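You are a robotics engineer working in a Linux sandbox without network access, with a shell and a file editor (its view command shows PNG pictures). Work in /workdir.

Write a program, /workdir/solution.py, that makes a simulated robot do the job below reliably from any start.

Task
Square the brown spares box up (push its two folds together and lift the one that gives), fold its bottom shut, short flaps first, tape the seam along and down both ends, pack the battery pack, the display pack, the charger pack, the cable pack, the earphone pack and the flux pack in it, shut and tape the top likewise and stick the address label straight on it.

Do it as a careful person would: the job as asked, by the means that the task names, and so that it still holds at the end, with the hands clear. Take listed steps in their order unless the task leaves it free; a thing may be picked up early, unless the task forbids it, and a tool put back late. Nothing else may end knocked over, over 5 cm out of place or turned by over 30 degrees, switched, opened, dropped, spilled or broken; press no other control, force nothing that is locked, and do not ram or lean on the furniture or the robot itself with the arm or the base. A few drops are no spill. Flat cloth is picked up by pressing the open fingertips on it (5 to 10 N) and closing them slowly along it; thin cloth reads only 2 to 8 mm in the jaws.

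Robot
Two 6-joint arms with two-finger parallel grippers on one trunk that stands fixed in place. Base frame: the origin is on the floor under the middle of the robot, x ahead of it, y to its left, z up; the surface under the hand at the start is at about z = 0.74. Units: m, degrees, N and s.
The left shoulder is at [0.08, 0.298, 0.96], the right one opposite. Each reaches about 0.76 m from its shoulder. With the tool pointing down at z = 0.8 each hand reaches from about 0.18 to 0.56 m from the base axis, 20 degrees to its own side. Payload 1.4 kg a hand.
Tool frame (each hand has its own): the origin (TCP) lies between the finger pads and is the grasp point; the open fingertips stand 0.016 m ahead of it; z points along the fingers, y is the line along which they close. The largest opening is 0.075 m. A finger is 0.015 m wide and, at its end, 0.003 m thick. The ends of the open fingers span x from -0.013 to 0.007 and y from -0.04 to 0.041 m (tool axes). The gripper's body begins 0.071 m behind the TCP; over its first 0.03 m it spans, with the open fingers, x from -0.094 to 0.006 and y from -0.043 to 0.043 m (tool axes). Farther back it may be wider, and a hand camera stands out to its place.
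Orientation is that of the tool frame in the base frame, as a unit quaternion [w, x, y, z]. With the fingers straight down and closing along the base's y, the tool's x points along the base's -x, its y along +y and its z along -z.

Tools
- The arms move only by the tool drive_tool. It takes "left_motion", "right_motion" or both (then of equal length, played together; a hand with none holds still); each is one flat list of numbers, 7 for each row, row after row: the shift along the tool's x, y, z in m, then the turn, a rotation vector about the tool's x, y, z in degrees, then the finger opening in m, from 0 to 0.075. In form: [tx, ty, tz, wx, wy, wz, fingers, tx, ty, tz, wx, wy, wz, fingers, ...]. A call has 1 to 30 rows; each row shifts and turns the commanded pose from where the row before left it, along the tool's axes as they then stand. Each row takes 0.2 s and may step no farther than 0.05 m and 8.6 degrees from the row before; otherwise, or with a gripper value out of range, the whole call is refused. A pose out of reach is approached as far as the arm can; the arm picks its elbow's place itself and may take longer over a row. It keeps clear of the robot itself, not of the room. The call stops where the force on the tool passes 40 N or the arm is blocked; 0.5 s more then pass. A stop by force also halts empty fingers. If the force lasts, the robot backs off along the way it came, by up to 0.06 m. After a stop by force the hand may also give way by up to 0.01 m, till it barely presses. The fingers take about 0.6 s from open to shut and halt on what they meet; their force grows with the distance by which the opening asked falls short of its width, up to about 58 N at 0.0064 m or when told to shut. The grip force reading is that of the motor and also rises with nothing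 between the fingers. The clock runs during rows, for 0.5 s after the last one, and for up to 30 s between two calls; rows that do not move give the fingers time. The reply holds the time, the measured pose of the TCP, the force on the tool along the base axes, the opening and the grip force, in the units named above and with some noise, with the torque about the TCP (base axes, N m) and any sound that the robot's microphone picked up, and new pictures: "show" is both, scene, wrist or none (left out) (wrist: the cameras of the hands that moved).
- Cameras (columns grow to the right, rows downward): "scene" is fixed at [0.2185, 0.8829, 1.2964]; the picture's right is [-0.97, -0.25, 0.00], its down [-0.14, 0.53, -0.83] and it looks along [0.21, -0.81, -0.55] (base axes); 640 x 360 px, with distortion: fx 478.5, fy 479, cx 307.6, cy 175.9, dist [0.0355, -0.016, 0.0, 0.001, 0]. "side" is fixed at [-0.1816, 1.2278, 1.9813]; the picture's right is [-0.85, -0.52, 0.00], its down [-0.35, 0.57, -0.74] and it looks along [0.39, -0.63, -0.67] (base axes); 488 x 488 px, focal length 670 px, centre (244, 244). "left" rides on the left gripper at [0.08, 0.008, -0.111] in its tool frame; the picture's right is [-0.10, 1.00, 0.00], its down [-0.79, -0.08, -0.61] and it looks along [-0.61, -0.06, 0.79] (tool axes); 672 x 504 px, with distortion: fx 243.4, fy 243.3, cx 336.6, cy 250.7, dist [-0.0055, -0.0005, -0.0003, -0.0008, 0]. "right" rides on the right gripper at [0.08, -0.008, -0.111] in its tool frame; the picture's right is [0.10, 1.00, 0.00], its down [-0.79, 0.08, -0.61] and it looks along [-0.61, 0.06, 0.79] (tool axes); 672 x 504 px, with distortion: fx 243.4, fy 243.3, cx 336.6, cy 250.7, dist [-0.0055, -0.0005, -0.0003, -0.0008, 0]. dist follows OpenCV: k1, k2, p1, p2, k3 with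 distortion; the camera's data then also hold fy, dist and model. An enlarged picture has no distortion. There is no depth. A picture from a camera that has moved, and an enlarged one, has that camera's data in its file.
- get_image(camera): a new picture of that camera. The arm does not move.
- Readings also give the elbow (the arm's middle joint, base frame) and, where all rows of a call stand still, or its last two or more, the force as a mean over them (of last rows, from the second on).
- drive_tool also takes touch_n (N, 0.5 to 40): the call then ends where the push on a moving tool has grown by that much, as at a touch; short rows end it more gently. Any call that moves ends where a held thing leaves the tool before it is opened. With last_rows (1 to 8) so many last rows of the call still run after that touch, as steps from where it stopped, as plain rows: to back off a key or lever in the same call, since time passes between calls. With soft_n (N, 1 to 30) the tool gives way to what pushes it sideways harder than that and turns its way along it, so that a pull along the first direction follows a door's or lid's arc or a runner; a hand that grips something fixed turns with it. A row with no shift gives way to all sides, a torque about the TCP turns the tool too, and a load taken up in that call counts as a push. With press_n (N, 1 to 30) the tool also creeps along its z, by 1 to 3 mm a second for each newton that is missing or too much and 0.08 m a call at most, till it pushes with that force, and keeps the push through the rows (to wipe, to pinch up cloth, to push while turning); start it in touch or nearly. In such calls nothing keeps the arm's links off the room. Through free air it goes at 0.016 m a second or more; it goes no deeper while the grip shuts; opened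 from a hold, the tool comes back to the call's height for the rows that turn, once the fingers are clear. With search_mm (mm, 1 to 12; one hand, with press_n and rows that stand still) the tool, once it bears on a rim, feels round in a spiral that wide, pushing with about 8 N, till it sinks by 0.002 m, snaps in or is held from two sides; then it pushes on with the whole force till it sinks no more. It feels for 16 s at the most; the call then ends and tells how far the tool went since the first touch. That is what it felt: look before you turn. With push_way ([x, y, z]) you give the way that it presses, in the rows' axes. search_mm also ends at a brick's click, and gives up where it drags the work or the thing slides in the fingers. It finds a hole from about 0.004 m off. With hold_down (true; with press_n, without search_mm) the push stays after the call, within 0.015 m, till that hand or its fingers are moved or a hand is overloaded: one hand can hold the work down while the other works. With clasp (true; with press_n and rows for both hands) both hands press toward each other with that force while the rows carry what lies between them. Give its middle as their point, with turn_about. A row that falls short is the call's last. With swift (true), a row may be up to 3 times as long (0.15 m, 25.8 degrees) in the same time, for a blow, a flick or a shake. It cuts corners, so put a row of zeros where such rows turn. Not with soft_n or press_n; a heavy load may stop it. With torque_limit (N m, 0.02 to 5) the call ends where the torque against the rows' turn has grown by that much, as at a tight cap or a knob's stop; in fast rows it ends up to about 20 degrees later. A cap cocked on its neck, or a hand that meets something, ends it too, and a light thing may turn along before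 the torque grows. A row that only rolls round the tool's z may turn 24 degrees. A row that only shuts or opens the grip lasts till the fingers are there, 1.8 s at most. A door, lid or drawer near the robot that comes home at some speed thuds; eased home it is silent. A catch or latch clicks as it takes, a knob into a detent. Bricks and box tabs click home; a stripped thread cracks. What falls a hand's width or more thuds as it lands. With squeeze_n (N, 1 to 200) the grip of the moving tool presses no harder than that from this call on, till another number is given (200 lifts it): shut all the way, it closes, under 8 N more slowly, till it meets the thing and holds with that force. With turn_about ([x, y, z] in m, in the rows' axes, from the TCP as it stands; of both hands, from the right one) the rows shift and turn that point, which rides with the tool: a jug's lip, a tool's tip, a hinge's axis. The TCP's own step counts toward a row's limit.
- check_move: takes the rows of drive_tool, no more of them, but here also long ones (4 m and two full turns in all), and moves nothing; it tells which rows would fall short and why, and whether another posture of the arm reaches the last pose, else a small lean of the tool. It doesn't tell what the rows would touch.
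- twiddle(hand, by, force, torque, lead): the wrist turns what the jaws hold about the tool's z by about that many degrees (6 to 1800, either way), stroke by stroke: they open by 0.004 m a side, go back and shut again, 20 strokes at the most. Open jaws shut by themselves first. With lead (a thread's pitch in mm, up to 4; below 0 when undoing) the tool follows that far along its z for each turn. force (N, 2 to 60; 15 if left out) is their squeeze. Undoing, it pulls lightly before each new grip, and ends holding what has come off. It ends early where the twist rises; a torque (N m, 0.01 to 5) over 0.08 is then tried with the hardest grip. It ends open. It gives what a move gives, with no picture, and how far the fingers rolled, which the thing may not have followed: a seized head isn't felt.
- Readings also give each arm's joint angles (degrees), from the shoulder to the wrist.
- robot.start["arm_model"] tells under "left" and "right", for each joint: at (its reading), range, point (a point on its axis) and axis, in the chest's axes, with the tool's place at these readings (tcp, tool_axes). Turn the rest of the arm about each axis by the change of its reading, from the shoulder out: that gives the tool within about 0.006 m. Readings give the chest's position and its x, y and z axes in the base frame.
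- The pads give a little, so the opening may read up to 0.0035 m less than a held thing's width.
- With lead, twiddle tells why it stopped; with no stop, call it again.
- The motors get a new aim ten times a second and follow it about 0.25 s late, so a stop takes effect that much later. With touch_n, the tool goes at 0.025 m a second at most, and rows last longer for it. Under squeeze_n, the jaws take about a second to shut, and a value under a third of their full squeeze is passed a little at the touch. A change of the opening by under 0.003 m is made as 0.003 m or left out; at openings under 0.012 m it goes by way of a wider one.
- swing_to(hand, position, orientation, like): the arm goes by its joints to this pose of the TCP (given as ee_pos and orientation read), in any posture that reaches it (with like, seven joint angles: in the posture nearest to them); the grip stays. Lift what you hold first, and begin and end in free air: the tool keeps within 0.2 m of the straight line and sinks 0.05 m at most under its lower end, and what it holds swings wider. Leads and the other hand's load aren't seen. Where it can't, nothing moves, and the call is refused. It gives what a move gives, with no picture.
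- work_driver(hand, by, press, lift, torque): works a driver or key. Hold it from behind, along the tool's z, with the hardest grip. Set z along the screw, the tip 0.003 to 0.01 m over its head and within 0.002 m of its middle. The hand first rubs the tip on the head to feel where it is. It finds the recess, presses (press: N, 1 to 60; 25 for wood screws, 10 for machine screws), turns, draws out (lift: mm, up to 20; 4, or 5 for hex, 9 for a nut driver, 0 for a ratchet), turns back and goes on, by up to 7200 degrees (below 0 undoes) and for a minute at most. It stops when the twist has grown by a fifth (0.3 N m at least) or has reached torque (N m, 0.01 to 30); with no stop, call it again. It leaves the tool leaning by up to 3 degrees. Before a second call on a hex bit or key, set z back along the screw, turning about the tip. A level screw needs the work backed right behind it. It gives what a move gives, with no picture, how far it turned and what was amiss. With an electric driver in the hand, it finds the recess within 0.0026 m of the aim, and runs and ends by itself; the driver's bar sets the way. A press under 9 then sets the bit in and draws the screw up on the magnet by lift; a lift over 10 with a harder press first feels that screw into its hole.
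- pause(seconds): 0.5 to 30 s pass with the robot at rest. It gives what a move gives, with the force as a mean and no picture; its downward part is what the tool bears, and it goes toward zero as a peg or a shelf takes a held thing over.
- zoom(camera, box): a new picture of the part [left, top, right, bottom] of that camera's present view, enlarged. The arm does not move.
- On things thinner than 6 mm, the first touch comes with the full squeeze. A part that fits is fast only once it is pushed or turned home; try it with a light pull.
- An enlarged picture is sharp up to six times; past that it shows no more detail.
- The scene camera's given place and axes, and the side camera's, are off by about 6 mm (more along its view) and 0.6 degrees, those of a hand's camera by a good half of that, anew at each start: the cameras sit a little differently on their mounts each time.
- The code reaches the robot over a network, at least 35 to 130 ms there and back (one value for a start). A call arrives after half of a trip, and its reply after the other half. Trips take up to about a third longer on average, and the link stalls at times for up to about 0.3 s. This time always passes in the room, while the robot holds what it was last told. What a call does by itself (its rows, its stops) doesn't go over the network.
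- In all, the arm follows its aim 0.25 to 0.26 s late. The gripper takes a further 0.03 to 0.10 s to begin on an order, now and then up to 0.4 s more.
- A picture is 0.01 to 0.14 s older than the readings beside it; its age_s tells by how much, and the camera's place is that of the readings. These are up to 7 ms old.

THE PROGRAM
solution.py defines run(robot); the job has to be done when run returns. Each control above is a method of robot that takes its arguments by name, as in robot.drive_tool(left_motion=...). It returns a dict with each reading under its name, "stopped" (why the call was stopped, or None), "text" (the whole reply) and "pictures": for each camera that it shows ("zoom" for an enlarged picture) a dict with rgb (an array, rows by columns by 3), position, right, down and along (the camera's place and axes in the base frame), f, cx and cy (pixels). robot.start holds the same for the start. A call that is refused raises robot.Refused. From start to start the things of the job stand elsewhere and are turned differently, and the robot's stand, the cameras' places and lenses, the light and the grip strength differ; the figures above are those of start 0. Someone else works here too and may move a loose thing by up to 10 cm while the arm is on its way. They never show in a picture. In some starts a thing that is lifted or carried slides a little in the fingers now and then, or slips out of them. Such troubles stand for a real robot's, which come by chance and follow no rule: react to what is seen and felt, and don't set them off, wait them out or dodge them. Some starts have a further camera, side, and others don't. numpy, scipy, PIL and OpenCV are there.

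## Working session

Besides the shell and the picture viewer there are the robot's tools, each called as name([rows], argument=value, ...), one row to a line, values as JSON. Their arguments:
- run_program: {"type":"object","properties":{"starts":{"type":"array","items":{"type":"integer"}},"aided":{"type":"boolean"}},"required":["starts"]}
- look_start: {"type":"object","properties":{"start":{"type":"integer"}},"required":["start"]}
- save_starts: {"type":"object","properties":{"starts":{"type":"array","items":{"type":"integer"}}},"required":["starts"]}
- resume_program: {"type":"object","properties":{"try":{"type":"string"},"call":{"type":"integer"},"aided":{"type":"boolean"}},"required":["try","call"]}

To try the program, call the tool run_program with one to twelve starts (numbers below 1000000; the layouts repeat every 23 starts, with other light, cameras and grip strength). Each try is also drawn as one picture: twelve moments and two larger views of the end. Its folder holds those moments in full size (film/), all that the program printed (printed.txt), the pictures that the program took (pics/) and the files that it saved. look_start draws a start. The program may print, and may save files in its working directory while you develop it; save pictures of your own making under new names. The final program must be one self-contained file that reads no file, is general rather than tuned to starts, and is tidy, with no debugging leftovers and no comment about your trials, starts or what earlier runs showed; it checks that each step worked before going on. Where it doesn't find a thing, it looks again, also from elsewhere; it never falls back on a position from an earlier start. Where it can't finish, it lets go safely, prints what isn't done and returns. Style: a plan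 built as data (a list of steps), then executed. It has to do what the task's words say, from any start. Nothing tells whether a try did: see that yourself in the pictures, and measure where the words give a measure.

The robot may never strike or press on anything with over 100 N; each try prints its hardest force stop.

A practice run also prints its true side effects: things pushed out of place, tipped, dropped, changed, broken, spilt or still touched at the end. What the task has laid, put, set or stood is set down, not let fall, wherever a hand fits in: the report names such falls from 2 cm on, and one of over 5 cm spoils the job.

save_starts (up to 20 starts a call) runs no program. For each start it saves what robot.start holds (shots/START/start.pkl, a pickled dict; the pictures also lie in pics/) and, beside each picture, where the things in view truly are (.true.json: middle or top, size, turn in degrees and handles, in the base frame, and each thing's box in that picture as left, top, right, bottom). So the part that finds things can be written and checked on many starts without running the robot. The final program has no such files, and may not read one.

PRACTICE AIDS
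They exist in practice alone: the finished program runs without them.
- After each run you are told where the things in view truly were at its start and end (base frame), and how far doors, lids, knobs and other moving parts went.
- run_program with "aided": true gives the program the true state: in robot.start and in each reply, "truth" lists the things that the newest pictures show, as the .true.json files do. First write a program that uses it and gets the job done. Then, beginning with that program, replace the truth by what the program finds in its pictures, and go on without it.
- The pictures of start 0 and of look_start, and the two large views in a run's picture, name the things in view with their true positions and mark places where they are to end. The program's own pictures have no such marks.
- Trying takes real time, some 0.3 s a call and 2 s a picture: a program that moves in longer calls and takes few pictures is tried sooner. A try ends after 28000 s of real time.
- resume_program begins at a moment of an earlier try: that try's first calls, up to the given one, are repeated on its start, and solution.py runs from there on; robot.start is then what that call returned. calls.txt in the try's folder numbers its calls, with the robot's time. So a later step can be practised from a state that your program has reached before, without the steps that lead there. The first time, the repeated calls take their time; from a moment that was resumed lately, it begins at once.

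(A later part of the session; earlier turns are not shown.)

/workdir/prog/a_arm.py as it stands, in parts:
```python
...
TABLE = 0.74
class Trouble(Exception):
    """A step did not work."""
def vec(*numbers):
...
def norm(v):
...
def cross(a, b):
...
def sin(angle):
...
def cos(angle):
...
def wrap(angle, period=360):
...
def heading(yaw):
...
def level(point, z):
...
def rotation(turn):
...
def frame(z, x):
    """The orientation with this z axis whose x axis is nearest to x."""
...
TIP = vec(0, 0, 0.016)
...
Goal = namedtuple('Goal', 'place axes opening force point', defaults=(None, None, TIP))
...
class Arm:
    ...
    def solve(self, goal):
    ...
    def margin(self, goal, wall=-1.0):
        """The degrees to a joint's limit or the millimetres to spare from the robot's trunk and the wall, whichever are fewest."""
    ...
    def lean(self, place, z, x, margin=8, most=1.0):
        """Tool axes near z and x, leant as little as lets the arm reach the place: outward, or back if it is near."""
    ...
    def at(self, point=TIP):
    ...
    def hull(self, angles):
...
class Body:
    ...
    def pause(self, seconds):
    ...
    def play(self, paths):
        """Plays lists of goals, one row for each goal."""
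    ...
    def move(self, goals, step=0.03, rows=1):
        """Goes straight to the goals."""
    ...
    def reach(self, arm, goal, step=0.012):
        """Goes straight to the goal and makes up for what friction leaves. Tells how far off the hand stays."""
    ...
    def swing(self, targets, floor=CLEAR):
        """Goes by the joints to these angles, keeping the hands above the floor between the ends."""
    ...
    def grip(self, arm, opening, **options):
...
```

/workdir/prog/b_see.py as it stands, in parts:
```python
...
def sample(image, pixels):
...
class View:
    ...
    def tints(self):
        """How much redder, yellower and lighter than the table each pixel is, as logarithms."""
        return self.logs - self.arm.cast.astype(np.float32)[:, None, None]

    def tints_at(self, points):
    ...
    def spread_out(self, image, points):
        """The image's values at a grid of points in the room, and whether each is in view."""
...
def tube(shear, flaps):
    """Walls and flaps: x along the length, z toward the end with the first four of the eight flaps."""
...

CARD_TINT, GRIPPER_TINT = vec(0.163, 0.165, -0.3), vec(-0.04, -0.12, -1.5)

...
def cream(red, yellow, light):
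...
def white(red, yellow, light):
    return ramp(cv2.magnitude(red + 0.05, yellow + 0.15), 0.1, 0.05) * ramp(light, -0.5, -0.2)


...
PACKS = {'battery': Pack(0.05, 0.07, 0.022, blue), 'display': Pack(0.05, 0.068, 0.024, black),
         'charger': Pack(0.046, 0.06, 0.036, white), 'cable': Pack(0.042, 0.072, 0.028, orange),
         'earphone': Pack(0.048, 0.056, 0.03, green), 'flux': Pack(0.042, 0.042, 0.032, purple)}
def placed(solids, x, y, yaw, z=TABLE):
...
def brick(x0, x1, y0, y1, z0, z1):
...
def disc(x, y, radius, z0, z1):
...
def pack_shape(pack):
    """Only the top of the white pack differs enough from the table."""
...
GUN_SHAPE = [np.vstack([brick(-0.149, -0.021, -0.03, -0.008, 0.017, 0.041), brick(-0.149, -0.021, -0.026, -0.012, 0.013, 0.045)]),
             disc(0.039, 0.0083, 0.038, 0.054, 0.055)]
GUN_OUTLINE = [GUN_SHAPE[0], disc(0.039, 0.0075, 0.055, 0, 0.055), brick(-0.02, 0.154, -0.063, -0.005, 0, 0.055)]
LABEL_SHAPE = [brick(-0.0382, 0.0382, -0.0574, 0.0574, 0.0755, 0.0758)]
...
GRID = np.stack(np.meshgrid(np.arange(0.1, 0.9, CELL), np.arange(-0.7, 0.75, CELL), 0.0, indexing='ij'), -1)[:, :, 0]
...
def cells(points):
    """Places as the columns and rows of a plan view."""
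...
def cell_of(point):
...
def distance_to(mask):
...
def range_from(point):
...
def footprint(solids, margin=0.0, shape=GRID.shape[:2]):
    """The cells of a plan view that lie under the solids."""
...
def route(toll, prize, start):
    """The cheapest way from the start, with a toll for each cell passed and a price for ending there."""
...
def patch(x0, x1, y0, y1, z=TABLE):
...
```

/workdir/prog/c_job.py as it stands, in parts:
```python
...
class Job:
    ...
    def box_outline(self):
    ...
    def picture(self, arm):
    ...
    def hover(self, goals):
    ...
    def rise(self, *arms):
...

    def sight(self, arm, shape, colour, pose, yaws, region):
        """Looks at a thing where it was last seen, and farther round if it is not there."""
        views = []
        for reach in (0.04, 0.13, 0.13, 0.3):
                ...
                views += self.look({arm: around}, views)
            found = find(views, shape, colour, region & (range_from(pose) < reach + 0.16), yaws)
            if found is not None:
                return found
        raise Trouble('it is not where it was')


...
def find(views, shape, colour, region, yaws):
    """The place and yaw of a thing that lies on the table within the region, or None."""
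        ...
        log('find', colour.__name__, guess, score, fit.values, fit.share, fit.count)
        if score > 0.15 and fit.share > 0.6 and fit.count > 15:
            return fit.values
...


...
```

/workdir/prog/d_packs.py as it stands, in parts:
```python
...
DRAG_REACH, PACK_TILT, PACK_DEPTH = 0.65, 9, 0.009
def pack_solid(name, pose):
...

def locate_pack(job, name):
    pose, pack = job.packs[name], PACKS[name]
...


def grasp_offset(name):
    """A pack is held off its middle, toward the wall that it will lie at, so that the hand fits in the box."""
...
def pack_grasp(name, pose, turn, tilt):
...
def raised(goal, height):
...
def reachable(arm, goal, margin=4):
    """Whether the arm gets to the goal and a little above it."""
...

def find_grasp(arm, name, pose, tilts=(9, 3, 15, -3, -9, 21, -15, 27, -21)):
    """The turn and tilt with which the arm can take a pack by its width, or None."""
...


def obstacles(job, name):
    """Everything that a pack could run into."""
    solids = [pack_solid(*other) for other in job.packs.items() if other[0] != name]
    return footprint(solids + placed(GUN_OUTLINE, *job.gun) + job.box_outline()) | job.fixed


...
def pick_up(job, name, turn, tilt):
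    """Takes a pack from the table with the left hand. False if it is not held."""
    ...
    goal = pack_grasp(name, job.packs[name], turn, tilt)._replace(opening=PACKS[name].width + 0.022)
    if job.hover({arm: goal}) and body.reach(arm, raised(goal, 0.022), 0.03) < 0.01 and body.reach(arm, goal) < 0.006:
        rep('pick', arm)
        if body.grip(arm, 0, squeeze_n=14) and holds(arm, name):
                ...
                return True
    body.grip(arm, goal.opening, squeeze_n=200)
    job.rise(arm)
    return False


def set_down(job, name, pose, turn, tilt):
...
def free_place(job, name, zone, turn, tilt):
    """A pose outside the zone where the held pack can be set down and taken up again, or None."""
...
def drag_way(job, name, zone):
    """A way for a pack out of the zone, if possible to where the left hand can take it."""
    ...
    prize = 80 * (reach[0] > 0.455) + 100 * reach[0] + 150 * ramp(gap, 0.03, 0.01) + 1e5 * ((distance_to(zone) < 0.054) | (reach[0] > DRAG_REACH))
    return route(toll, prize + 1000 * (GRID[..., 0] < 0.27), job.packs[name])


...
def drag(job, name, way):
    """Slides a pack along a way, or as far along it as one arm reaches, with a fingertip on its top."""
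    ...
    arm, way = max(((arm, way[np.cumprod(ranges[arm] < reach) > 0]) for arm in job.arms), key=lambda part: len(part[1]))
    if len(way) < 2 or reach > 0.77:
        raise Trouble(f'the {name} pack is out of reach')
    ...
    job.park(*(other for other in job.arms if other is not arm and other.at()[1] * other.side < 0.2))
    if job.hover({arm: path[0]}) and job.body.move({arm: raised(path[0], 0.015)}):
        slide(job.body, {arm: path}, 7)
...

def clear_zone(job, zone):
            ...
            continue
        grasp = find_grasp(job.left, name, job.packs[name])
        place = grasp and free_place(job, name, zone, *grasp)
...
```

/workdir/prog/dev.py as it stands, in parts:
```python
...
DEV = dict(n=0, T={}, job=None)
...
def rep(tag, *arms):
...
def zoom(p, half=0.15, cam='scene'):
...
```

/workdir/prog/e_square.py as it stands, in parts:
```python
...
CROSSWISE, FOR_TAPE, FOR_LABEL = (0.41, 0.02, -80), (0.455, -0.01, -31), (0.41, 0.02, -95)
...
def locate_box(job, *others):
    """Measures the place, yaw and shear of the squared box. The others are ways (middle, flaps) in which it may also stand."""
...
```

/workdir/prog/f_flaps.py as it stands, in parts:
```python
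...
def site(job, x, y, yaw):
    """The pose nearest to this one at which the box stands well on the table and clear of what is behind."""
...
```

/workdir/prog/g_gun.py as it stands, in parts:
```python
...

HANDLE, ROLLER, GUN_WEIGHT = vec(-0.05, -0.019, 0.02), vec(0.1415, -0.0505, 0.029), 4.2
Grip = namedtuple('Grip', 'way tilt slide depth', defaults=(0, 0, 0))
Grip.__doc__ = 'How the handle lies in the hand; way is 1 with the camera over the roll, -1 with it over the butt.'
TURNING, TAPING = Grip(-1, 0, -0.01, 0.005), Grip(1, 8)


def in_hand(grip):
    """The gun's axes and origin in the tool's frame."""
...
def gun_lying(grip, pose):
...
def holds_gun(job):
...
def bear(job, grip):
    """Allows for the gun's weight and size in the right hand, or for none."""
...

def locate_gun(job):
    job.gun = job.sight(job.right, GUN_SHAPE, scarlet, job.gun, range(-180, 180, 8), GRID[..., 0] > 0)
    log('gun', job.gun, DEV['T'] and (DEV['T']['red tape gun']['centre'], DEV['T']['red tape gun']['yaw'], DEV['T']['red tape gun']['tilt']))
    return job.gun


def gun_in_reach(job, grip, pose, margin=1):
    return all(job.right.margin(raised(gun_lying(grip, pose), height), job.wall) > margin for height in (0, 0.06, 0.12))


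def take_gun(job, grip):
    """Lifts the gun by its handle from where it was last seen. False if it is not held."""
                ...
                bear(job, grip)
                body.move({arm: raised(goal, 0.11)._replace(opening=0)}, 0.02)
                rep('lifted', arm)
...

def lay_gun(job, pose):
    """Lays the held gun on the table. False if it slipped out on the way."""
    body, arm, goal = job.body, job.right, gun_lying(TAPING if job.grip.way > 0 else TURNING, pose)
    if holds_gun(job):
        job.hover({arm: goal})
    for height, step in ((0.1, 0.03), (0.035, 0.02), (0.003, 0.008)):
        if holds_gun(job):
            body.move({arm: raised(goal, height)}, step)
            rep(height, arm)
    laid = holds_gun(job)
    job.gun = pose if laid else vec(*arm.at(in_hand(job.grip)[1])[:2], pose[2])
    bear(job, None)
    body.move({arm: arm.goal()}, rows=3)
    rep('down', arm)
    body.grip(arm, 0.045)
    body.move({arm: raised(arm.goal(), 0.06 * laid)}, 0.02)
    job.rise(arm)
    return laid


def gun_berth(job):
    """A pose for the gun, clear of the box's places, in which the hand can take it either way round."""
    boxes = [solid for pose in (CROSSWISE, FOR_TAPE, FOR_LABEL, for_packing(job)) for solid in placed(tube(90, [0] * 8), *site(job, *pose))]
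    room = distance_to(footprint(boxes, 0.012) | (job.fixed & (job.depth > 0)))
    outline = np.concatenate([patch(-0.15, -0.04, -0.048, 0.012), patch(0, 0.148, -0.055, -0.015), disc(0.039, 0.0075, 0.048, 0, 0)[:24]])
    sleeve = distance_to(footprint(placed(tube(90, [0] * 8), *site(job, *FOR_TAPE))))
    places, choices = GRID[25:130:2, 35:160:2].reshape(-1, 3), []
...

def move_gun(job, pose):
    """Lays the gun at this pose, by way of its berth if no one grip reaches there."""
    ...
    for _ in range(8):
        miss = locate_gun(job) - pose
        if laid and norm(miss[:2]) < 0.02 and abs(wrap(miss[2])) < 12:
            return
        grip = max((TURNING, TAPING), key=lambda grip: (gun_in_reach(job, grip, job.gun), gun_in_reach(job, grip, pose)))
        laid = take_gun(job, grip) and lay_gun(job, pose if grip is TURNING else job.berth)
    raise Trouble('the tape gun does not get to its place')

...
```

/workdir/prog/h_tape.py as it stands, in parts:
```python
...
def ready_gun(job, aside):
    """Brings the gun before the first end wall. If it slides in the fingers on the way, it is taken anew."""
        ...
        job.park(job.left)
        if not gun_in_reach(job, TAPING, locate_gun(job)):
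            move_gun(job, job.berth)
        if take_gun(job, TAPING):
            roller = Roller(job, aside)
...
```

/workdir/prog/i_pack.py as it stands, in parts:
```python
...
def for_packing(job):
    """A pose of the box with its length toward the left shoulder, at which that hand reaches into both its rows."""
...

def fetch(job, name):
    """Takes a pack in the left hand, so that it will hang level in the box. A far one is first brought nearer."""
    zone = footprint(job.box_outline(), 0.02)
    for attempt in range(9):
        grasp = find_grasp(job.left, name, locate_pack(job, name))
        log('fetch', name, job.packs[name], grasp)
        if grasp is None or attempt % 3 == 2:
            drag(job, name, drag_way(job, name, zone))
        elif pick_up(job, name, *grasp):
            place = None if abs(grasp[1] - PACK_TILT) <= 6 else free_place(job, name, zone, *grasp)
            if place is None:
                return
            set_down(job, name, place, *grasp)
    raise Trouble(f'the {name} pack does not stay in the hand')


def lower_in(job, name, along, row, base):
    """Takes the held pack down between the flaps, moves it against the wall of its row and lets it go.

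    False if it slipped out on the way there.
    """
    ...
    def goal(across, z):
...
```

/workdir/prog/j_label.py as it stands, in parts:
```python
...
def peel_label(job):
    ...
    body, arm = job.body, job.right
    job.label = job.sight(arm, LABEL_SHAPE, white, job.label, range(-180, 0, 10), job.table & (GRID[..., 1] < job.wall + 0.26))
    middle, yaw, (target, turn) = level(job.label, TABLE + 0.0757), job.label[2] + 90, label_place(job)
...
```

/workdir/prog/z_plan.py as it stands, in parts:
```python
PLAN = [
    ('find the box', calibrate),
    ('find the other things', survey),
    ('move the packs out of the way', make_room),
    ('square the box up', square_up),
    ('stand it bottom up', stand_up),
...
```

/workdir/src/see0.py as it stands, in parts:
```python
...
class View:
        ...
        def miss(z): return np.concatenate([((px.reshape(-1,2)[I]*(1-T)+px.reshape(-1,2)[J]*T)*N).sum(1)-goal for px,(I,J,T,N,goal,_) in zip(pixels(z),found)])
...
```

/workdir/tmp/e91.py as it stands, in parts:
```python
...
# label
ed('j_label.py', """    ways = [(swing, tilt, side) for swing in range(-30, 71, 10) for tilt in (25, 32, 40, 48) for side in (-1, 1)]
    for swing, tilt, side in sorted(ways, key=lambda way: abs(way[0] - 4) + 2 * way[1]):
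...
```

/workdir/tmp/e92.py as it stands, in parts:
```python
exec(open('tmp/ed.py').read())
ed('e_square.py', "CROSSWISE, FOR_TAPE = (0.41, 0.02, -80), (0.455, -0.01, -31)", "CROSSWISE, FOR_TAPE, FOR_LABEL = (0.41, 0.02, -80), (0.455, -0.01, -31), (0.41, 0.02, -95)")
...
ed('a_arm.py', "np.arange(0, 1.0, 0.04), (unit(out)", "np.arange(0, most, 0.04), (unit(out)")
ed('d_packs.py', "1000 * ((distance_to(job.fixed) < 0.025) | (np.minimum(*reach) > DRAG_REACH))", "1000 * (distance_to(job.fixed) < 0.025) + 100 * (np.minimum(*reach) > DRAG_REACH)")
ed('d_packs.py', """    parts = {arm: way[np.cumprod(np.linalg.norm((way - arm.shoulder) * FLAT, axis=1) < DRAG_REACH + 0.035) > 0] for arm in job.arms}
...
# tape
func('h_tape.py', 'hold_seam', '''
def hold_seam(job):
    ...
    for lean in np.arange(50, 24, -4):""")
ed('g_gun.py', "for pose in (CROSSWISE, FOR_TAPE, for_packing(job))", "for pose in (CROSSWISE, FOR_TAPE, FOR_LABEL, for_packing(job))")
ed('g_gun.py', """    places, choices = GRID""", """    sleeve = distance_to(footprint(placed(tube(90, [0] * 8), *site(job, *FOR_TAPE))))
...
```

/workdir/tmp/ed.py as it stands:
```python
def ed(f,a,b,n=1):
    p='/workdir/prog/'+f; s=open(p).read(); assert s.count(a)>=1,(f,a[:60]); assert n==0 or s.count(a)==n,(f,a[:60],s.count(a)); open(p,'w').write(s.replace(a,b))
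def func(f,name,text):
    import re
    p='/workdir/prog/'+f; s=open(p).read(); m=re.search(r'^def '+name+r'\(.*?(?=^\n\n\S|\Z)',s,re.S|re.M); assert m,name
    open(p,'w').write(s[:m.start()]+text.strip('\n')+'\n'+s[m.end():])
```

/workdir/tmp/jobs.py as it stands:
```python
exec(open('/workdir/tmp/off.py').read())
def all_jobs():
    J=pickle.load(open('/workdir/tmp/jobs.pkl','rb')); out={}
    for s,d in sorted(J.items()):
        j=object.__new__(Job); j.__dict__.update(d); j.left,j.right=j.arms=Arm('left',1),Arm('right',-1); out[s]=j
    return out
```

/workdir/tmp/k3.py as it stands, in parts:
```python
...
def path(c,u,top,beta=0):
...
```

```bash
cd /workdir && cat > tmp/e93.py <<'EOF'
exec(open('tmp/ed.py').read())
ed('b_see.py', '''        """How much redder, yellower and lighter than the table each pixel is, as logarithms."""
        return self.logs - self.arm.cast.astype(np.float32)[:, None, None]
''', '''        """How much redder, yellower and lighter than the table each pixel is, as logarithms. Glare is no bluer than white."""
        tints = self.logs - self.arm.cast.astype(np.float32)[:, None, None]
        for k, least in enumerate(WHITE_TINT):
            np.maximum(tints[k], least, out=tints[k], where=self.rgb[..., k] > 245)
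        return tints
''')
ed('b_see.py', "CARD_TINT, GRIPPER_TINT = vec(0.163, 0.165, -0.3), vec(-0.04, -0.12, -1.5)", "CARD_TINT, GRIPPER_TINT, WHITE_TINT = vec(0.163, 0.165, -0.3), vec(-0.04, -0.12, -1.5), (-0.05, -0.15)")
ed('b_see.py', "cv2.magnitude(red + 0.05, yellow + 0.15), 0.1, 0.05)", "cv2.magnitude(red - WHITE_TINT[0], yellow - WHITE_TINT[1]), 0.1, 0.05)")
ed('c_job.py', "if score > 0.15 and fit.share > 0.6 and fit.count > 15:", "if score > 0.15 and fit.share > np.interp(score, (0.45, 0.65), (0.6, 0.4)) and fit.count > 15:")
func('d_packs.py', 'find_grasp', '''
def find_grasp(job, name):
    """The turn and tilt with which the left hand can take a pack by its width, or None if it is too far or hemmed in."""
    pack, pose, others = PACKS[name], job.packs[name], footprint(neighbours(job, name) + job.box_outline())
    jaws = brick(grasp_offset(name) - 0.016, grasp_offset(name) + 0.012, -pack.width / 2 - 0.016, pack.width / 2 + 0.016, 0, 0)
    turns = [turn for turn in (90, -90, 0, 180)[:2 if pack.length > pack.width else 4]
             if not (others & footprint(placed([jaws], *pose + turn * Z))).any()]
    for tilt in (9, 3, 15, -3, -9, 21, -15, 27, -21):
        goals = {turn: pack_grasp(name, pose, turn, tilt) for turn in turns}
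        good = [turn for turn in turns if reachable(job.left, goals[turn])]
        if good:
            return min(good, key=lambda turn: abs(job.left.solve(goals[turn])[5])), tilt
    return None
''')
func('d_packs.py', 'locate_pack', '''
def neighbours(job, name):
    return [pack_solid(*other) for other in job.packs.items() if other[0] != name]


def locate_pack(job, name):
    pose, pack = job.packs[name], PACKS[name]
    job.packs[name] = job.sight(job.left if pose[1] > -0.03 else job.right, pack_shape(pack), pack.colour, pose,
                                range(0, 180, 15), job.loose & ~footprint(neighbours(job, name)))
    return job.packs[name]


def still_there(job, arm, name):
    """Whether the hand, just over a pack, sees no bare table where its top should be."""
    pack, view = PACKS[name], job.picture(arm)
    top = patch(-1, 1, -1, 1, 1) * (pack.width / 2 - 0.009, pack.length / 2 - 0.009, pack.height)
    bare, visible = view.spread_out(cv2.blur(cream(*view.tints()), (9, 9)), np.array(placed([top], *job.packs[name])))
    log('bare', visible.sum(), (bare[visible] > 0.6).sum())
    return (bare[visible] > 0.6).sum() <= 0.2 * visible.sum()
''')
func('d_packs.py', 'obstacles', '''
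def obstacles(job, name):
    """Everything that a pack could run into."""
    return footprint(neighbours(job, name) + placed(GUN_OUTLINE, *job.gun) + job.box_outline()) | job.fixed
''')
ed('d_packs.py', """    if job.hover({arm: goal}) and body.reach(arm, raised(goal, 0.022), 0.03) < 0.01 and body.reach(arm, goal) < 0.006:
""", """    over = job.hover({arm: goal}) and body.reach(arm, raised(goal, 0.03), 0.03) < 0.012
    if over and still_there(job, arm, name) and body.reach(arm, goal) < 0.006:
""")
ed('d_packs.py', "    body.grip(arm, goal.opening, squeeze_n=200)\n    job.rise(arm)\n    return False", "    rep('MISSED', arm)\n    body.grip(arm, goal.opening, squeeze_n=200)\n    job.rise(arm)\n    return False")
ed('d_packs.py', """    if len(way) < 2 or reach > 0.77:""", """    if reach > 0.77:""")
ed('d_packs.py', "job.body.move({arm: raised(path[0], 0.015)}):", "job.body.move({arm: raised(path[0], 0.018)}) and still_there(job, arm, name):")
func('i_pack.py', 'fetch', '''
def fetch(job, name):
    """Takes a pack in the left hand, so that it will hang level in the box. A far one is first brought nearer."""
    zone, misses = footprint(job.box_outline(), 0.02), 0
    for _ in range(12):
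        locate_pack(job, name)
        grasp = find_grasp(job, name)
        log('fetch', name, job.packs[name], grasp)
        if grasp is None or misses == 3:
            drag(job, name, drag_way(job, name, zone))
            misses = 0
        elif pick_up(job, name, *grasp):
            place = None if abs(grasp[1] - PACK_TILT) <= 6 else free_place(job, name, zone, *grasp)
            if place is None:
                return
            set_down(job, name, place, *grasp)
        else:
            misses += 1
    raise Trouble(f'the {name} pack does not stay in the hand')
''')
ed('d_packs.py', "grasp = find_grasp(job.left, name, job.packs[name])", "grasp = find_grasp(job, name)")
ed('d_packs.py', "return route(toll, prize + 1000 * (GRID[..., 0] < 0.27), job.packs[name])", "return route(toll, prize + 1000 * ((GRID[..., 0] < 0.27) | (range_from(job.packs[name]) < 0.025)), job.packs[name])")
EOF
python3 tmp/e93.py; grep -n "reach(arm, raised(goal, 0.03)" prog/d_packs.py; awk '$1>=716 && $1<=728' runs/091_start43/calls.txt | cut -c1-150; cat > tmp/t3.py <<'EOF'
exec(open('/workdir/tmp/off.py').read())
V=views(91,50,lambda P:67<=P['n']<=70)
print(V[0].arm.cast, find(V,pack_shape(PACKS['charger']),white,range_from(vec(.46,.3,0))<0.2,range(0,180,15)))
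for d in sorted(glob.glob('/workdir/runs/091*')+glob.glob('/workdir/runs/088*')):
    r,s=d.split('/')[-1].split('_start'); S=saved(int(r),s,2); print(r,s,[ (a['cast']).round(2) for a in S['arms']])
EOF
python3 tmp/t3.py
```

```text
78:    over = job.hover({arm: goal}) and body.reach(arm, raised(goal, 0.03), 0.03) < 0.012
716 1002.7 s get_image
717 1006.4 s drive_tool
718 1007.2 s swing_to
719 1009.2 s drive_tool
720 1010.2 s drive_tool
721 1011.1 s drive_tool
722 1012.1 s drive_tool
723 1014.1 s drive_tool
724 1014.9 s swing_to
725 1017.3 s drive_tool
726 1017.3 s get_image
727 1021.2 s drive_tool
728 1021.2 s get_image
find white [ 0.46  0.3  45.  ] 0.7668952 [ 0.4621  0.2996 52.452 ] 0.8725 130
[0.1453 0.2418 5.5958] [ 0.4621  0.2996 52.452 ]
088 10 [array([0.09, 0.21, 5.36]), array([0.08, 0.23, 5.38])]
088 11 [array([0.05, 0.2 , 5.21]), array([0.06, 0.22, 5.2 ])]
088 17 [array([0.07, 0.15, 5.57]), array([0.04, 0.13, 5.42])]
088 18 [array([0.03, 0.12, 5.14]), array([0.04, 0.13, 5.11])]
088 23 [array([0.05, 0.13, 5.37]), array([0.07, 0.15, 5.27])]
088 25 [array([0.03, 0.19, 5.33]), array([0.04, 0.16, 5.35])]
088 27 [array([0.06, 0.16, 5.34]), array([0.04, 0.15, 5.39])]
088 7 [array([0.03, 0.24, 5.39]), array([0.06, 0.23, 5.37])]
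091 12 [array([0.03, 0.15, 5.25]), array([0.07, 0.17, 5.31])]
091 13 [array([-0.02,  0.12,  5.27]), array([0.1 , 0.19, 5.38])]
091 16 [array([0.08, 0.18, 5.36]), array([0.06, 0.17, 5.43])]
091 19 [array([0.01, 0.11, 5.18]), array([0.  , 0.12, 5.23])]
091 24 [array([0.04, 0.19, 5.4 ]), array([0.06, 0.19, 5.5 ])]
091 25 [array([0.03, 0.19, 5.33]), array([0.04, 0.16, 5.35])]
091 26 [array([0.02, 0.18, 5.26]), array([0.01, 0.09, 5.34])]
091 28 [array([0.08, 0.22, 5.34]), array([0.05, 0.2 , 5.43])]
091 29 [array([0.02, 0.15, 5.17]), array([-0.01,  0.16,  5.28])]
091 34 [array([-0.02,  0.09,  5.26]), array([-0.  ,  0.1 ,  5.27])]
091 43 [array([0.1 , 0.22, 5.26]), array([0.02, 0.2 , 5.32])]
091 50 [array([0.15, 0.24, 5.6 ]), array([0.04, 0.18, 5.54])]
```

```bash
cd /workdir && cat > tmp/t4.py <<'EOF'
exec(open('/workdir/tmp/off.py').read())
V=views(91,25,lambda P:411<=P['n']<=425)
print(truth(V)['red tape gun'])
V=[v for v in V if v.arm.name=='right']
def rolled(solids,roll):
    R=rotation(-roll*X); low=(np.concatenate(GUN_OUTLINE)@R)[:,2].min()
    return [s@R-low*Z for s in solids]
hub=disc(0.039,0.0083,0.038,0.003,0.004)
UP=rolled([np.minimum(GUN_SHAPE[0],(-0.06,1,1)),hub[hub@(0.35,1,0)>0.037]],180)
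p=find(V[:2],UP,scarlet,range_from(vec(.5,-.35,0))<0.2,range(-180,180,8)); print(p)
ims=[]
for v in V[:4]:
    for z in (0.053,):
        G=np.stack(np.meshgrid(np.arange(-0.17,0.17,0.001),np.arange(0.08,-0.08,-0.001),z),-1)[:,:,0]
        im=v.spread_out(v.rgb,placed([G],*p)[0])[0].copy()
        for x in range(20,340,50): cv2.line(im,(x,76),(x,84),(0,255,0))
        for y in range(0,160,20): cv2.line(im,(166,y),(174,y),(0,255,0))
        ims.append(im); ims.append(crop(v,level(p,0.77),0.17,draw(v,placed(UP,*p)),340))
tile(ims[::2]+ims[1::2],4)
EOF
python3 tmp/t4.py
```

```text
{'name': 'red tape gun', 'centre': [0.514, -0.347, 0.767], 'size': [0.307, 0.125, 0.058], 'yaw': 100.0, 'tilt': 176, 'foot_top_z': [0.727, 0.808], 'handles': [[0.513, -0.442, 0.761]]}
find scarlet [ 0.52  -0.348 92.   ] 0.617485 [ 0.5216 -0.3506 98.1703] 0.6484 83
[ 0.5216 -0.3506 98.1703]
```

View /workdir/tmp/m.png

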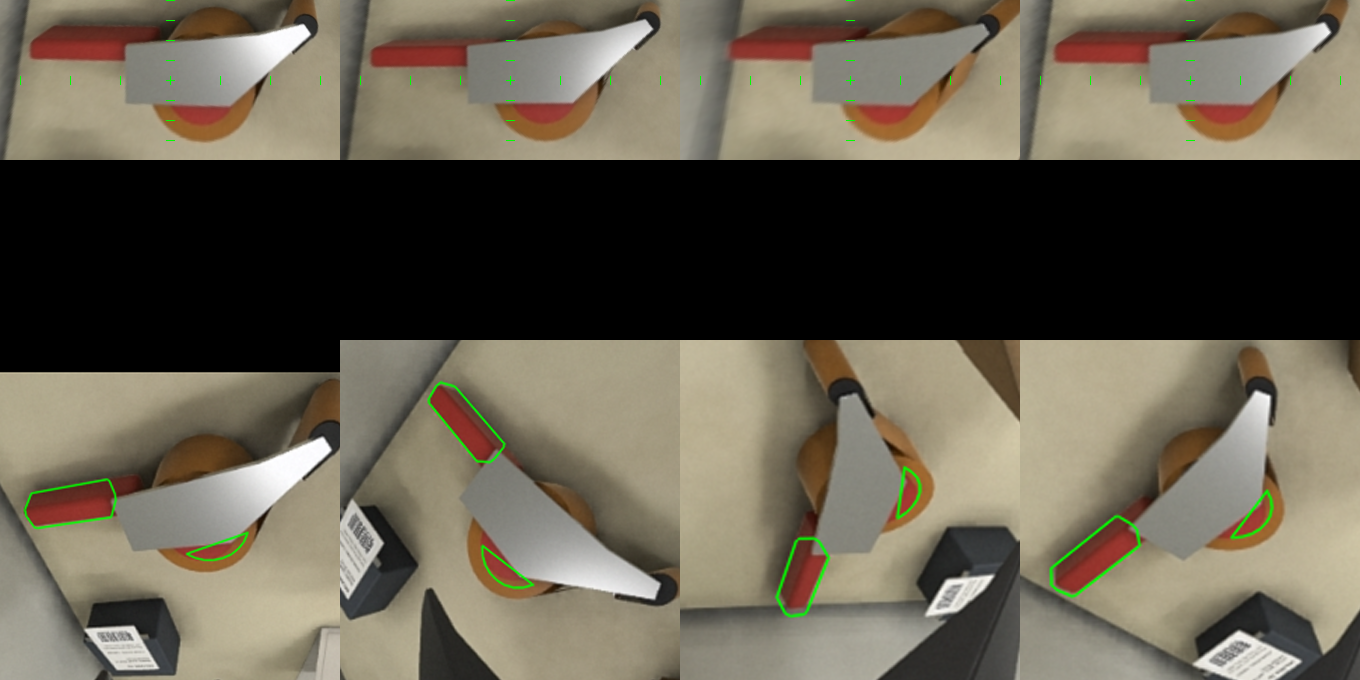

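```bash
cd /workdir && cat > tmp/e94.py <<'EOF'
exec(open('tmp/ed.py').read())
ed('b_see.py', "GUN_OUTLINE = [", """UPTURNED_GUN = [np.minimum(GUN_SHAPE[0] * (1, -1, 1) - 0.009 * Z, (-0.04, 1, 1)), np.minimum(disc(0.039, -0.0083, 0.038, 0.051, 0.052), (1, -0.026, 1))]
GUN_OUTLINE = [""")
ed('c_job.py', '''    def sight(self, arm, shape, colour, pose, yaws, region):
        """Looks at a thing where it was last seen, and farther round if it is not there."""
''', '''    def sight(self, arm, shapes, colour, pose, yaws, region):
        """Looks at a thing where it was last seen, and farther round if it is not there. Tells its pose and which shape it shows."""
''')
ed('c_job.py', """            found = find(views, shape, colour, region & (range_from(pose) < reach + 0.16), yaws)
            if found is not None:
                return found
""", """            for kind, shape in enumerate(shapes):
                found = find(views, shape, colour, region & (range_from(pose) < reach + 0.16), yaws)
                if found is not None:
                    return found, kind
""")
ed('d_packs.py', """job.right, pack_shape(pack), pack.colour, pose,
                                range(0, 180, 15), job.loose & ~footprint(neighbours(job, name)))""", """job.right, [pack_shape(pack)], pack.colour, pose,
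                                range(0, 180, 15), job.loose & ~footprint(neighbours(job, name)))[0]""")
ed('j_label.py', "job.sight(arm, LABEL_SHAPE, white, job.label, range(-180, 0, 10), job.table & (GRID[..., 1] < job.wall + 0.26))", "job.sight(arm, [LABEL_SHAPE], white, job.label, range(-180, 0, 10), job.table & (GRID[..., 1] < job.wall + 0.26))[0]")
func('g_gun.py', 'locate_gun', '''
def locate_gun(job):
    """Finds the gun, and turns it back if it has fallen on its wrong side."""
    for _ in range(5):
        job.gun, kind = job.sight(job.right, [GUN_SHAPE, UPTURNED_GUN], scarlet, job.gun, range(-180, 180, 8), GRID[..., 0] > 0)
        log('gun', job.gun, kind, DEV['T'] and (DEV['T']['red tape gun']['centre'], DEV['T']['red tape gun']['yaw'], DEV['T']['red tape gun']['tilt']))
        if kind == 0:
            return job.gun
        leaf_gun_over(job)
    raise Trouble('the tape gun does not lie flat')
''')
func('g_gun.py', 'gun_berth', '''
def gun_places(job, yaws):
    """Poses for the gun that are clear of the box's places, the roomiest and nearest first."""
    boxes = [placed(tube(90, [0] * 8), *site(job, *pose)) for pose in (FOR_TAPE, CROSSWISE, FOR_LABEL, for_packing(job))]
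    room, sleeve = distance_to(footprint(sum(boxes, []), 0.012) | (job.fixed & (job.depth > 0))), distance_to(footprint(boxes[0]))
    outline = np.concatenate([patch(-0.15, -0.04, -0.048, 0.012), patch(0, 0.148, -0.055, -0.015), disc(0.039, 0.0075, 0.048, 0, 0)[:24]])
    places, choices = GRID[25:130:2, 35:160:2].reshape(-1, 3), []
    for yaw in yaws:
        gap = sample(room, cells(places[:, None] + outline @ rotation(-yaw * Z))).min(1)
        support = sample(job.depth.astype(np.float32), cells(places[:, None] + 0.03 * heading(yaw)))[:, 0]
        wrist = sample(sleeve, cells(places[:, None] + rotation(yaw * Z) @ (HANDLE - 0.07 * X)))[:, 0]
        cost = np.linalg.norm(places - level(job.gun, 0), axis=1) + abs(yaw) / 1000
        cost -= 20 * np.minimum(gap, 0.035) + 20 * np.minimum(support, 0.07) + 8 * np.minimum(wrist, 0.115)
        choices += [(cost[k], *places[k, :2], yaw) for k in np.flatnonzero((gap > 0.008) & (support > 0.045))]
    return np.reshape(sorted(choices), (-1, 4))[:, 1:]


def gun_berth(job):
    """A pose for the gun in which the hand can take it either way round."""
    for pose in gun_places(job, [*range(-130, -25, 10), *range(40, 135, 10)]):
        if all(gun_in_reach(job, grip, pose, 9) for grip in (TAPING, TURNING)):
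            return pose
    raise Trouble('there is no room to turn the tape gun')


def leaf_gun_over(job):
    """Raises the upturned gun by its butt, held so lightly that it swings, and lays it down the other way from its nose on."""
    body, arm, x = job.body, job.right, heading(job.gun[2])
    butt = level(job.gun, TABLE + 0.004) + BUTT * x - HANDLE[1] * cross(Z, x)
    grasps = {way: Goal(butt, arm.lean(butt, -Z, way * x), 0.045) for way in (1, -1)}
    way = max(grasps, key=lambda way: arm.margin(grasps[way], job.wall))

    def propped(pose, pitch):
        place = vec(ROLLER[0], HANDLE[1], HANDLE[2]) + (ROLLER[0] - BUTT) * (sin(pitch) * Z - cos(pitch) * X)
        return Goal(placed([place], *pose)[0], frame(-Z, -way * heading(pose[2])), 0, None, 0 * TIP)

    for pose in gun_places(job, range(-180, 180, 30))[::7]:
        stages = (raised(propped(pose, pitch), pitch / 3000) for pitch in (90, 45, 0))
        if job.depth[cell_of(propped(pose, 90).place)] > 0.04 and all(arm.margin(stage, job.wall) > 3 for stage in stages):
            break
    else:
        raise Trouble('there is no room to turn the tape gun back')
    log('leaf', way, arm.margin(grasps[way], job.wall), pose)
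    if (job.hover({arm: grasps[way]}) and body.move({arm: raised(grasps[way], 0.05)}) and body.move({arm: grasps[way]}, 0.01)
            and body.grip(arm, 0, squeeze_n=16) and holds_gun(job)):
        body.play({arm: [Goal(butt + lift * Z, arm.lean(butt + lift * Z, -Z, way * x, 2)) for lift in 0.29 * sin(np.linspace(4, 90, 22))]})
        zoom(butt + 0.1 * Z, 0.3); log('hung', arm.width, DEV['T'] and DEV['T']['red tape gun'])
        if holds_gun(job) and body.swing({arm: arm.solve(raised(propped(pose, 90), 0.03))}, 1.03):
            body.play({arm: [propped(pose, pitch) for pitch in np.linspace(90, 0, 28)]})
        zoom(level(pose, 0.8), 0.3); log('laid', arm.width, DEV['T'] and DEV['T']['red tape gun'])
        job.gun = pose if holds_gun(job) else vec(*arm.at()[:2], pose[2])
    body.grip(arm, 0.045, squeeze_n=200)
    job.rise(arm)
''')
ed('g_gun.py', "HANDLE, ROLLER, GUN_WEIGHT = vec(-0.05, -0.019, 0.02), vec(0.1415, -0.0505, 0.029), 4.2", "HANDLE, ROLLER, BUTT, GUN_WEIGHT = vec(-0.05, -0.019, 0.02), vec(0.1415, -0.0505, 0.029), -0.115, 4.2")
EOF
python3 tmp/e94.py; cat > tmp/t4.py <<'EOF'
exec(open('/workdir/tmp/jobs.py').read())
V=views(91,25,lambda P:411<=P['n']<=425)
V=[v for v in V if v.arm.name=='right']
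for k in (0,2,4): p=find(V[k:k+2],UPTURNED_GUN,scarlet,range_from(vec(.5,-.35,0))<0.2,range(-180,180,8))
for s,job in all_jobs().items():
    arm=job.right; out=[]
    for way in (1,-1):
        t=time.time()
        def propped(pose, pitch):
            place = vec(ROLLER[0], HANDLE[1], HANDLE[2]) + (ROLLER[0] - BUTT) * (sin(pitch) * Z - cos(pitch) * X)
            return Goal(placed([place], *pose)[0], frame(-Z, -way * heading(pose[2])), 0, None, 0 * TIP)
        for pose in gun_places(job, range(-180, 180, 30))[::7]:
            stages = (raised(propped(pose, pitch), pitch / 3000) for pitch in (90, 45, 0))
            if job.depth[cell_of(propped(pose, 90).place)] > 0.04 and all(arm.margin(stage, job.wall) > 3 for stage in stages): break
        else: pose=None
        out+=[None if pose is None else (pose.round(2),[int(gun_in_reach(job,g,pose)) for g in (TAPING,TURNING)]),round(time.time()-t,1)]
    print(s,*out)
EOF
python3 tmp/t4.py
```

```text
find scarlet [ 0.52  -0.356 92.   ] 0.63256013 [ 0.5225 -0.3561 99.9243] 0.8511 120
find scarlet [ 0.516 -0.352 92.   ] 0.6591855 [ 0.5224 -0.3502 99.3128] 0.76 76
find scarlet [  0.52   -0.356 100.   ] 0.61741436 [  0.5223  -0.3552 100.234 ] 0.8188 113
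0 None 0.2 None 0.2
1 None 0.2 None 0.2
2 None 0.3 None 0.4
3 None 0.2 None 0.2
4 None 0.2 None 0.2
5 None 0.3 None 0.3
6 None 0.3 None 0.3
7 None 0.2 None 0.2
8 None 0.2 None 0.2
9 None 0.1 None 0.1
10 None 0.1 None 0.1
11 None 0.1 None 0.1
14 None 0.2 None 0.2
15 None 0.3 None 0.3
17 None 0.1 None 0.1
18 None 0.1 None 0.1
20 None 0.2 None 0.2
21 None 0.3 None 0.3
22 None 0.3 None 0.3
```

```bash
cd /workdir && cat > tmp/e95.py <<'EOF'
exec(open('tmp/ed.py').read())
ed('g_gun.py', """        place = vec(ROLLER[0], HANDLE[1], HANDLE[2]) + (ROLLER[0] - BUTT) * (sin(pitch) * Z - cos(pitch) * X)
        return Goal(placed([place], *pose)[0], frame(-Z, -way * heading(pose[2])), 0, None, 0 * TIP)
""", """        place = placed([vec(ROLLER[0], HANDLE[1], 0.01) + (ROLLER[0] - BUTT) * (sin(pitch) * Z - cos(pitch) * X)], *pose)[0]
        return Goal(place, arm.lean(place + 0.03 * Z, -Z, -way * heading(pose[2]), 4, 0.3), 0)
""")
ed('g_gun.py', "raised(propped(pose, pitch), pitch / 3000)", "raised(propped(pose, pitch), 0.03)")
EOF
python3 tmp/e95.py; cat > tmp/t4.py <<'EOF'
exec(open('/workdir/tmp/jobs.py').read())
for s,job in all_jobs().items():
    arm=job.right; out=[]
    for way in (1,-1):
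        t=time.time()
        def propped(pose, pitch):
            place = placed([vec(ROLLER[0], HANDLE[1], 0.01) + (ROLLER[0] - BUTT) * (sin(pitch) * Z - cos(pitch) * X)], *pose)[0]
            return Goal(place, arm.lean(place + 0.03 * Z, -Z, -way * heading(pose[2]), 4, 0.3), 0)
        for pose in gun_places(job, range(-180, 180, 30))[::7]:
            stages = (raised(propped(pose, pitch), 0.03) for pitch in (90, 45, 0))
            if job.depth[cell_of(propped(pose, 90).place)] > 0.04 and all(arm.margin(stage, job.wall) > 3 for stage in stages): break
        else: pose=None
        out+=[None if pose is None else (pose.round(2).tolist(),[int(gun_in_reach(job,g,pose)) for g in (TAPING,TURNING)]),round(time.time()-t,1)]
    print(s,*out)
EOF
python3 tmp/t4.py; tail -3 runs/091_start25/state.txt | cut -c1-20; grep -n "^41[01] \|^433 " runs/091_start25/calls.txt
```

```text
0 ([0.35, -0.22, -30.0], [0, 1]) 0.4 ([0.46, -0.25, -180.0], [0, 0]) 0.7
1 ([0.35, -0.23, -30.0], [0, 1]) 0.3 ([0.42, -0.26, 150.0], [1, 0]) 0.6
2 ([0.38, -0.3, 60.0], [1, 1]) 1.5 ([0.48, -0.35, -150.0], [0, 0]) 1.1
3 ([0.35, -0.22, -30.0], [0, 1]) 0.3 ([0.4, -0.33, -150.0], [1, 0]) 1.1
4 ([0.34, -0.22, -30.0], [0, 0]) 0.1 ([0.35, -0.23, 150.0], [1, 0]) 0.7
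5 ([0.4, -0.28, -60.0], [1, 1]) 0.6 ([0.46, -0.27, 150.0], [0, 0]) 1.0
6 ([0.34, -0.3, -30.0], [0, 0]) 0.2 ([0.34, -0.3, 120.0], [1, 0]) 1.4
7 ([0.33, -0.29, 30.0], [0, 1]) 0.2 ([0.3, -0.25, 120.0], [1, 1]) 0.8
8 ([0.35, -0.26, -30.0], [0, 1]) 0.2 ([0.42, -0.28, -180.0], [1, 0]) 1.0
9 ([0.38, -0.18, -60.0], [1, 1]) 1.6 ([0.38, -0.18, -60.0], [1, 1]) 1.5
10 ([0.32, -0.19, -30.0], [0, 0]) 0.1 ([0.34, -0.2, 150.0], [1, 0]) 0.2
11 ([0.38, -0.18, -60.0], [1, 1]) 1.6 ([0.38, -0.18, -60.0], [1, 1]) 1.6
14 ([0.35, -0.22, -30.0], [0, 1]) 0.4 ([0.46, -0.26, -180.0], [0, 0]) 0.6
15 ([0.33, -0.32, -30.0], [0, 0]) 0.5 ([0.37, -0.31, 120.0], [1, 0]) 1.2
17 ([0.3, -0.26, 30.0], [0, 0]) 0.1 ([0.25, -0.19, 120.0], [1, 1]) 0.5
18 ([0.35, -0.22, -30.0], [0, 1]) 0.1 ([0.45, -0.26, -180.0], [0, 0]) 1.0
20 ([0.32, -0.19, -30.0], [0, 0]) 0.3 ([0.38, -0.25, 150.0], [1, 0]) 0.3
21 ([0.38, -0.34, 60.0], [1, 1]) 0.4 ([0.38, -0.32, -90.0], [1, 1]) 0.7
22 ([0.38, -0.33, 60.0], [1, 1]) 1.0 ([0.46, -0.36, -150.0], [0, 0]) 1.2
7 305 eJzt3XtgjfUDx/
8 325 eJzt3XlgDGcDx/
9 371 eJzt3XdgjPcDx/
410:410 610.4 s get_image
411:411 614.0 s drive_tool
433:433 657.7 s get_image
```

```bash
cd /workdir && cat > tmp/e96.py <<'EOF'
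exec(open('tmp/ed.py').read())
ed('g_gun.py', "TURNING, TAPING = Grip(-1, 0, -0.01, 0.005), Grip(1, 8)\n", """TURNING, TAPING = Grip(-1, 0, -0.01, 0.005), Grip(1, 8)
CARRYING = [TURNING, TAPING] + [TURNING._replace(way=way, tilt=tilt) for tilt in (-12, 12, -24, 24) for way in (-1, 1)]
""")
func('g_gun.py', 'gun_in_reach', '''
def gun_margin(job, grip, pose):
    return min(job.right.margin(raised(gun_lying(grip, pose), height), job.wall) for height in (0, 0.06, 0.12))
''')
ed('g_gun.py', "all(gun_in_reach(job, grip, pose, 9) for grip in (TAPING, TURNING))", "all(gun_margin(job, grip, pose) > 9 for grip in (TAPING, TURNING))")
ed('h_tape.py', "if not gun_in_reach(job, TAPING, locate_gun(job)):", "if gun_margin(job, TAPING, locate_gun(job)) < 1:")
ed('h_tape.py', "if take_gun(job, TAPING):", "if take_gun(job, TAPING, 0.11):")
ed('g_gun.py', "def take_gun(job, grip):", "def take_gun(job, grip, height):")
ed('g_gun.py', "body.move({arm: raised(goal, 0.11)._replace(opening=0)}, 0.02)", "body.move({arm: raised(goal, height)._replace(opening=0)}, 0.02)")
func('g_gun.py', 'lay_gun', '''
def lay_gun(job, pose):
    """Lays the held gun on the table, keeping it low if the way is free. False if it slipped out."""
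    body, arm, goal = job.body, job.right, gun_lying(job.grip if job.grip in CARRYING else TAPING, pose)
    low = arm.solve(raised(goal, 0.035))
    swept = footprint(arm.hull(np.linspace(arm.wanted, low, 12)))
    free = arm.at()[2] < 0.82 and not (swept & (footprint(job.box_outline(), 0.01) | (job.fixed & (job.depth > 0)))).any()
    log('low way', free)
    if holds_gun(job) and free:
        body.swing({arm: low}, TABLE + 0.02)
    elif holds_gun(job) and job.hover({arm: goal}):
        body.move({arm: raised(goal, 0.1)})
    for height, step in ((0.035, 0.02), (0.003, 0.008)):
        if holds_gun(job):
            body.move({arm: raised(goal, height)}, step)
            rep(height, arm)
    laid = holds_gun(job)
    job.gun = pose if laid else vec(*arm.at(in_hand(job.grip)[1])[:2], pose[2])
    bear(job, None)
    body.move({arm: arm.goal()}, rows=3)
    rep('down', arm)
    body.grip(arm, 0.045)
    body.move({arm: raised(arm.goal(), 0.06 * laid)}, 0.02)
    job.rise(arm)
    return laid
''')
ed('g_gun.py', """        grip = max((TURNING, TAPING), key=lambda grip: (gun_in_reach(job, grip, job.gun), gun_in_reach(job, grip, pose)))
        laid = take_gun(job, grip) and lay_gun(job, pose if grip is TURNING else job.berth)
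""", """        ways = product([pose] if lies_at(job.gun, job.berth) else [pose, job.berth], CARRYING)
        end, grip = max(ways, key=lambda way: min(gun_margin(job, way[1], job.gun), gun_margin(job, way[1], way[0]), 1))
        log('carry', end, grip)
        laid = take_gun(job, grip, 0.038) and lay_gun(job, end)
""")
ed('g_gun.py', """        miss = locate_gun(job) - pose
        if laid and norm(miss[:2]) < 0.02 and abs(wrap(miss[2])) < 12:
""", """        if lies_at(locate_gun(job), pose) and laid:
""")
ed('g_gun.py', "def move_gun(job, pose):", '''def lies_at(pose, other):
    return norm((pose - other)[:2]) < 0.02 and abs(wrap(pose[2] - other[2])) < 12


def move_gun(job, pose):''')
ed('g_gun.py', """        if job.depth[cell_of(propped(pose, 90).place)] > 0.04 and all(arm.margin(stage, job.wall) > 3 for stage in stages):
""", """        if (job.depth[cell_of(propped(pose, 90).place)] > 0.04 and all(arm.margin(stage, job.wall) > 3 for stage in stages)
                and any(gun_margin(job, grip, pose) > 5 for grip in CARRYING)):
""")
EOF
python3 tmp/e96.py; cat > exp/drop.py <<'EOF'


def drops(job):
    body, right = job.body, job.right
    for k in range(8):
        r = ready_gun(job, 0)
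        a, b = right.solve(r.goal(0.18, 0.06, 0)), right.solve(raised(gun_lying(TAPING, job.berth), 0.16))
        f = (0.5, 0, 0.25, 0.75, 1, 0.1, 0.4, 0.6)[k]
        body.swing({right: a + f * (b - a)}, 0.9)
        body.grip(right, 0.03); body.pause(1); body.grip(right, 0)
        log('DROPPED', f); zoom(level(right.at(), 0.78), 0.3); log(DEV['T']['red tape gun'])
        lay_gun(job, job.berth)
        locate_box(job)


PLAN[9] = ('drops', drops)
EOF
./build.py -r 91 25 9 -l 10 exp/drop.py
```

```text
try 091_start25 call 371
```

resume_program(try="091_start25", call=371, aided=true)

```text
start 25: the program ran to its end; ended at 758 s after 109 calls; force stops 0; side effects: none; picture: runs/092_start25/film.png
truly, at the start (base frame, m): brown spares box middle [0.46, 0.017, 0.742], turned -59.0 degrees; battery pack middle [0.386, 0.258, 0.751], turned 99.0 degrees; brown spares box inside top [0.424, -0.005, 0.818], turned -59.0 degrees; display pack middle [0.509, 0.286, 0.752], turned 37.0 degrees; charger pack middle [0.491, 0.414, 0.758], turned 90.0 degrees; cable pack middle [0.645, 0.102, 0.754], turned 43.0 degrees; earphone pack middle [0.701, 0.378, 0.755], turned -84.0 degrees; flux pack middle [0.621, 0.218, 0.756], turned -29.0 degrees; address label middle [0.71, -0.43, 0.815], turned -81.0 degrees; brown spares box left bottom flap middle [0.371, 0.005, 0.748], turned to 0.0 degrees (shut 90.0, open 0.0); brown spares box front bottom flap middle [0.386, -0.027, 0.742], turned to 0.0 degrees (shut 90.0, open 0.0); brown spares box left wall middle [0.442, 0.047, 0.748], turned to 2.0 degrees (shut 90.0, open 0.0); brown spares box left top flap middle [0.513, 0.089, 0.748], turned to 0.0 degrees (shut 90.0, open 0.0);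 brown spares box back bottom flap middle [0.462, -0.156, 0.751], turned to 0.0 degrees (shut 90.0, open 0.0); brown spares box front top flap middle [0.534, 0.061, 0.742], turned to 0.0 degrees (shut 90.0, open 0.0); brown spares box back wall middle [0.537, -0.112, 0.751], turned to 178.0 degrees (shut 90.0, open 0.0)
truly, at the end (base frame, m): brown spares box middle [0.397, -0.085, 0.864], turned -32.0 degrees; battery pack middle [0.35, 0.499, 0.751], turned -175.0 degrees; brown spares box inside top [0.437, -0.02, 0.906], turned -32.0 degrees; display pack middle [0.509, 0.286, 0.752], turned 37.0 degrees; charger pack middle [0.491, 0.414, 0.758], turned 90.0 degrees; cable pack middle [0.647, 0.289, 0.754], turned 61.0 degrees; earphone pack middle [0.701, 0.378, 0.755], turned -84.0 degrees; flux pack middle [0.349, 0.395, 0.756], turned 77.0 degrees; address label middle [0.71, -0.43, 0.815], turned -81.0 degrees; brown spares box front bottom flap middle [0.413, -0.06, 0.936], turned to 51.3 degrees (shut 90.0, open 0.0); brown spares box left wall middle [0.345, 0.037, 0.864], turned to 87.4 degrees (shut 90.0, open 0.0); brown spares box left bottom flap middle [0.377, 0.016, 0.906], turned to 93.7 degrees (shut 90.0, open 0.0); brown spares box right bottom flap middle [0.504, -0.06, 0.906], turned to 93.2 degrees (shut 90.0, open 0.0); brown spares box front top flap middle [0.397, -0.084, 0.778], turned to 1.9 degrees (shut 90.0, open 0.0); brown spares box back bottom flap middle [0.468, 0.016, 0.936], turned to 51.9 degrees (shut 90.0, open 0.0); brown spares box left top flap middle [0.345, 0.037, 0.782], turned to 0.0 degrees (shut 90.0, open 0.0)
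truly, parts that move: brown spares box left bottom flap turns from 90 (shut) to 0 (open) degrees: 0 at the start, 0 to 154.6 on the way, 93.7 at the end; brown spares box front bottom flap turns from 90 (shut) to 0 (open) degrees: 0 at the start, -1.8 to 90.4 on the way, 51.3 at the end; brown spares box left wall turns from 90 (shut) to 0 (open) degrees: 2 at the start, 2 to 135 on the way, 87.4 at the end; brown spares box left top flap turns from 90 (shut) to 0 (open) degrees: 0 at the start, 0 to 0 on the way, 0 at the end; brown spares box back bottom flap turns from 90 (shut) to 0 (open) degrees: 0 at the start, -17.1 to 90.4 on the way, 51.9 at the end; brown spares box front top flap turns from 90 (shut) to 0 (open) degrees: 0 at the start, -0.7 to 2.9 on the way, 1.9 at the end; brown spares box back wall turns from 90 (shut) to 0 (open) degrees: 178 at the start, 45 to 178 on the way, 92.6 at the end; brown spares box back top flap turns from 90 (shut) to 0 (open) degrees: 0 at the start, -0.5 to 3.6 on the way, 1 at the end
Could not drops: the tape gun does not lie flat.
Not done: drops; turn the box over; stand it for packing; pack the battery pack; pack the display pack; pack the charger pack; pack the cable pack; pack the earphone pack; pack the flux pack; turn the box for its short flaps; fold the short top flaps; turn the box for taping; fold the long top flaps; tape the top; turn the box for the label; put the tape gun back; stick the label on; smooth the label down.
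```

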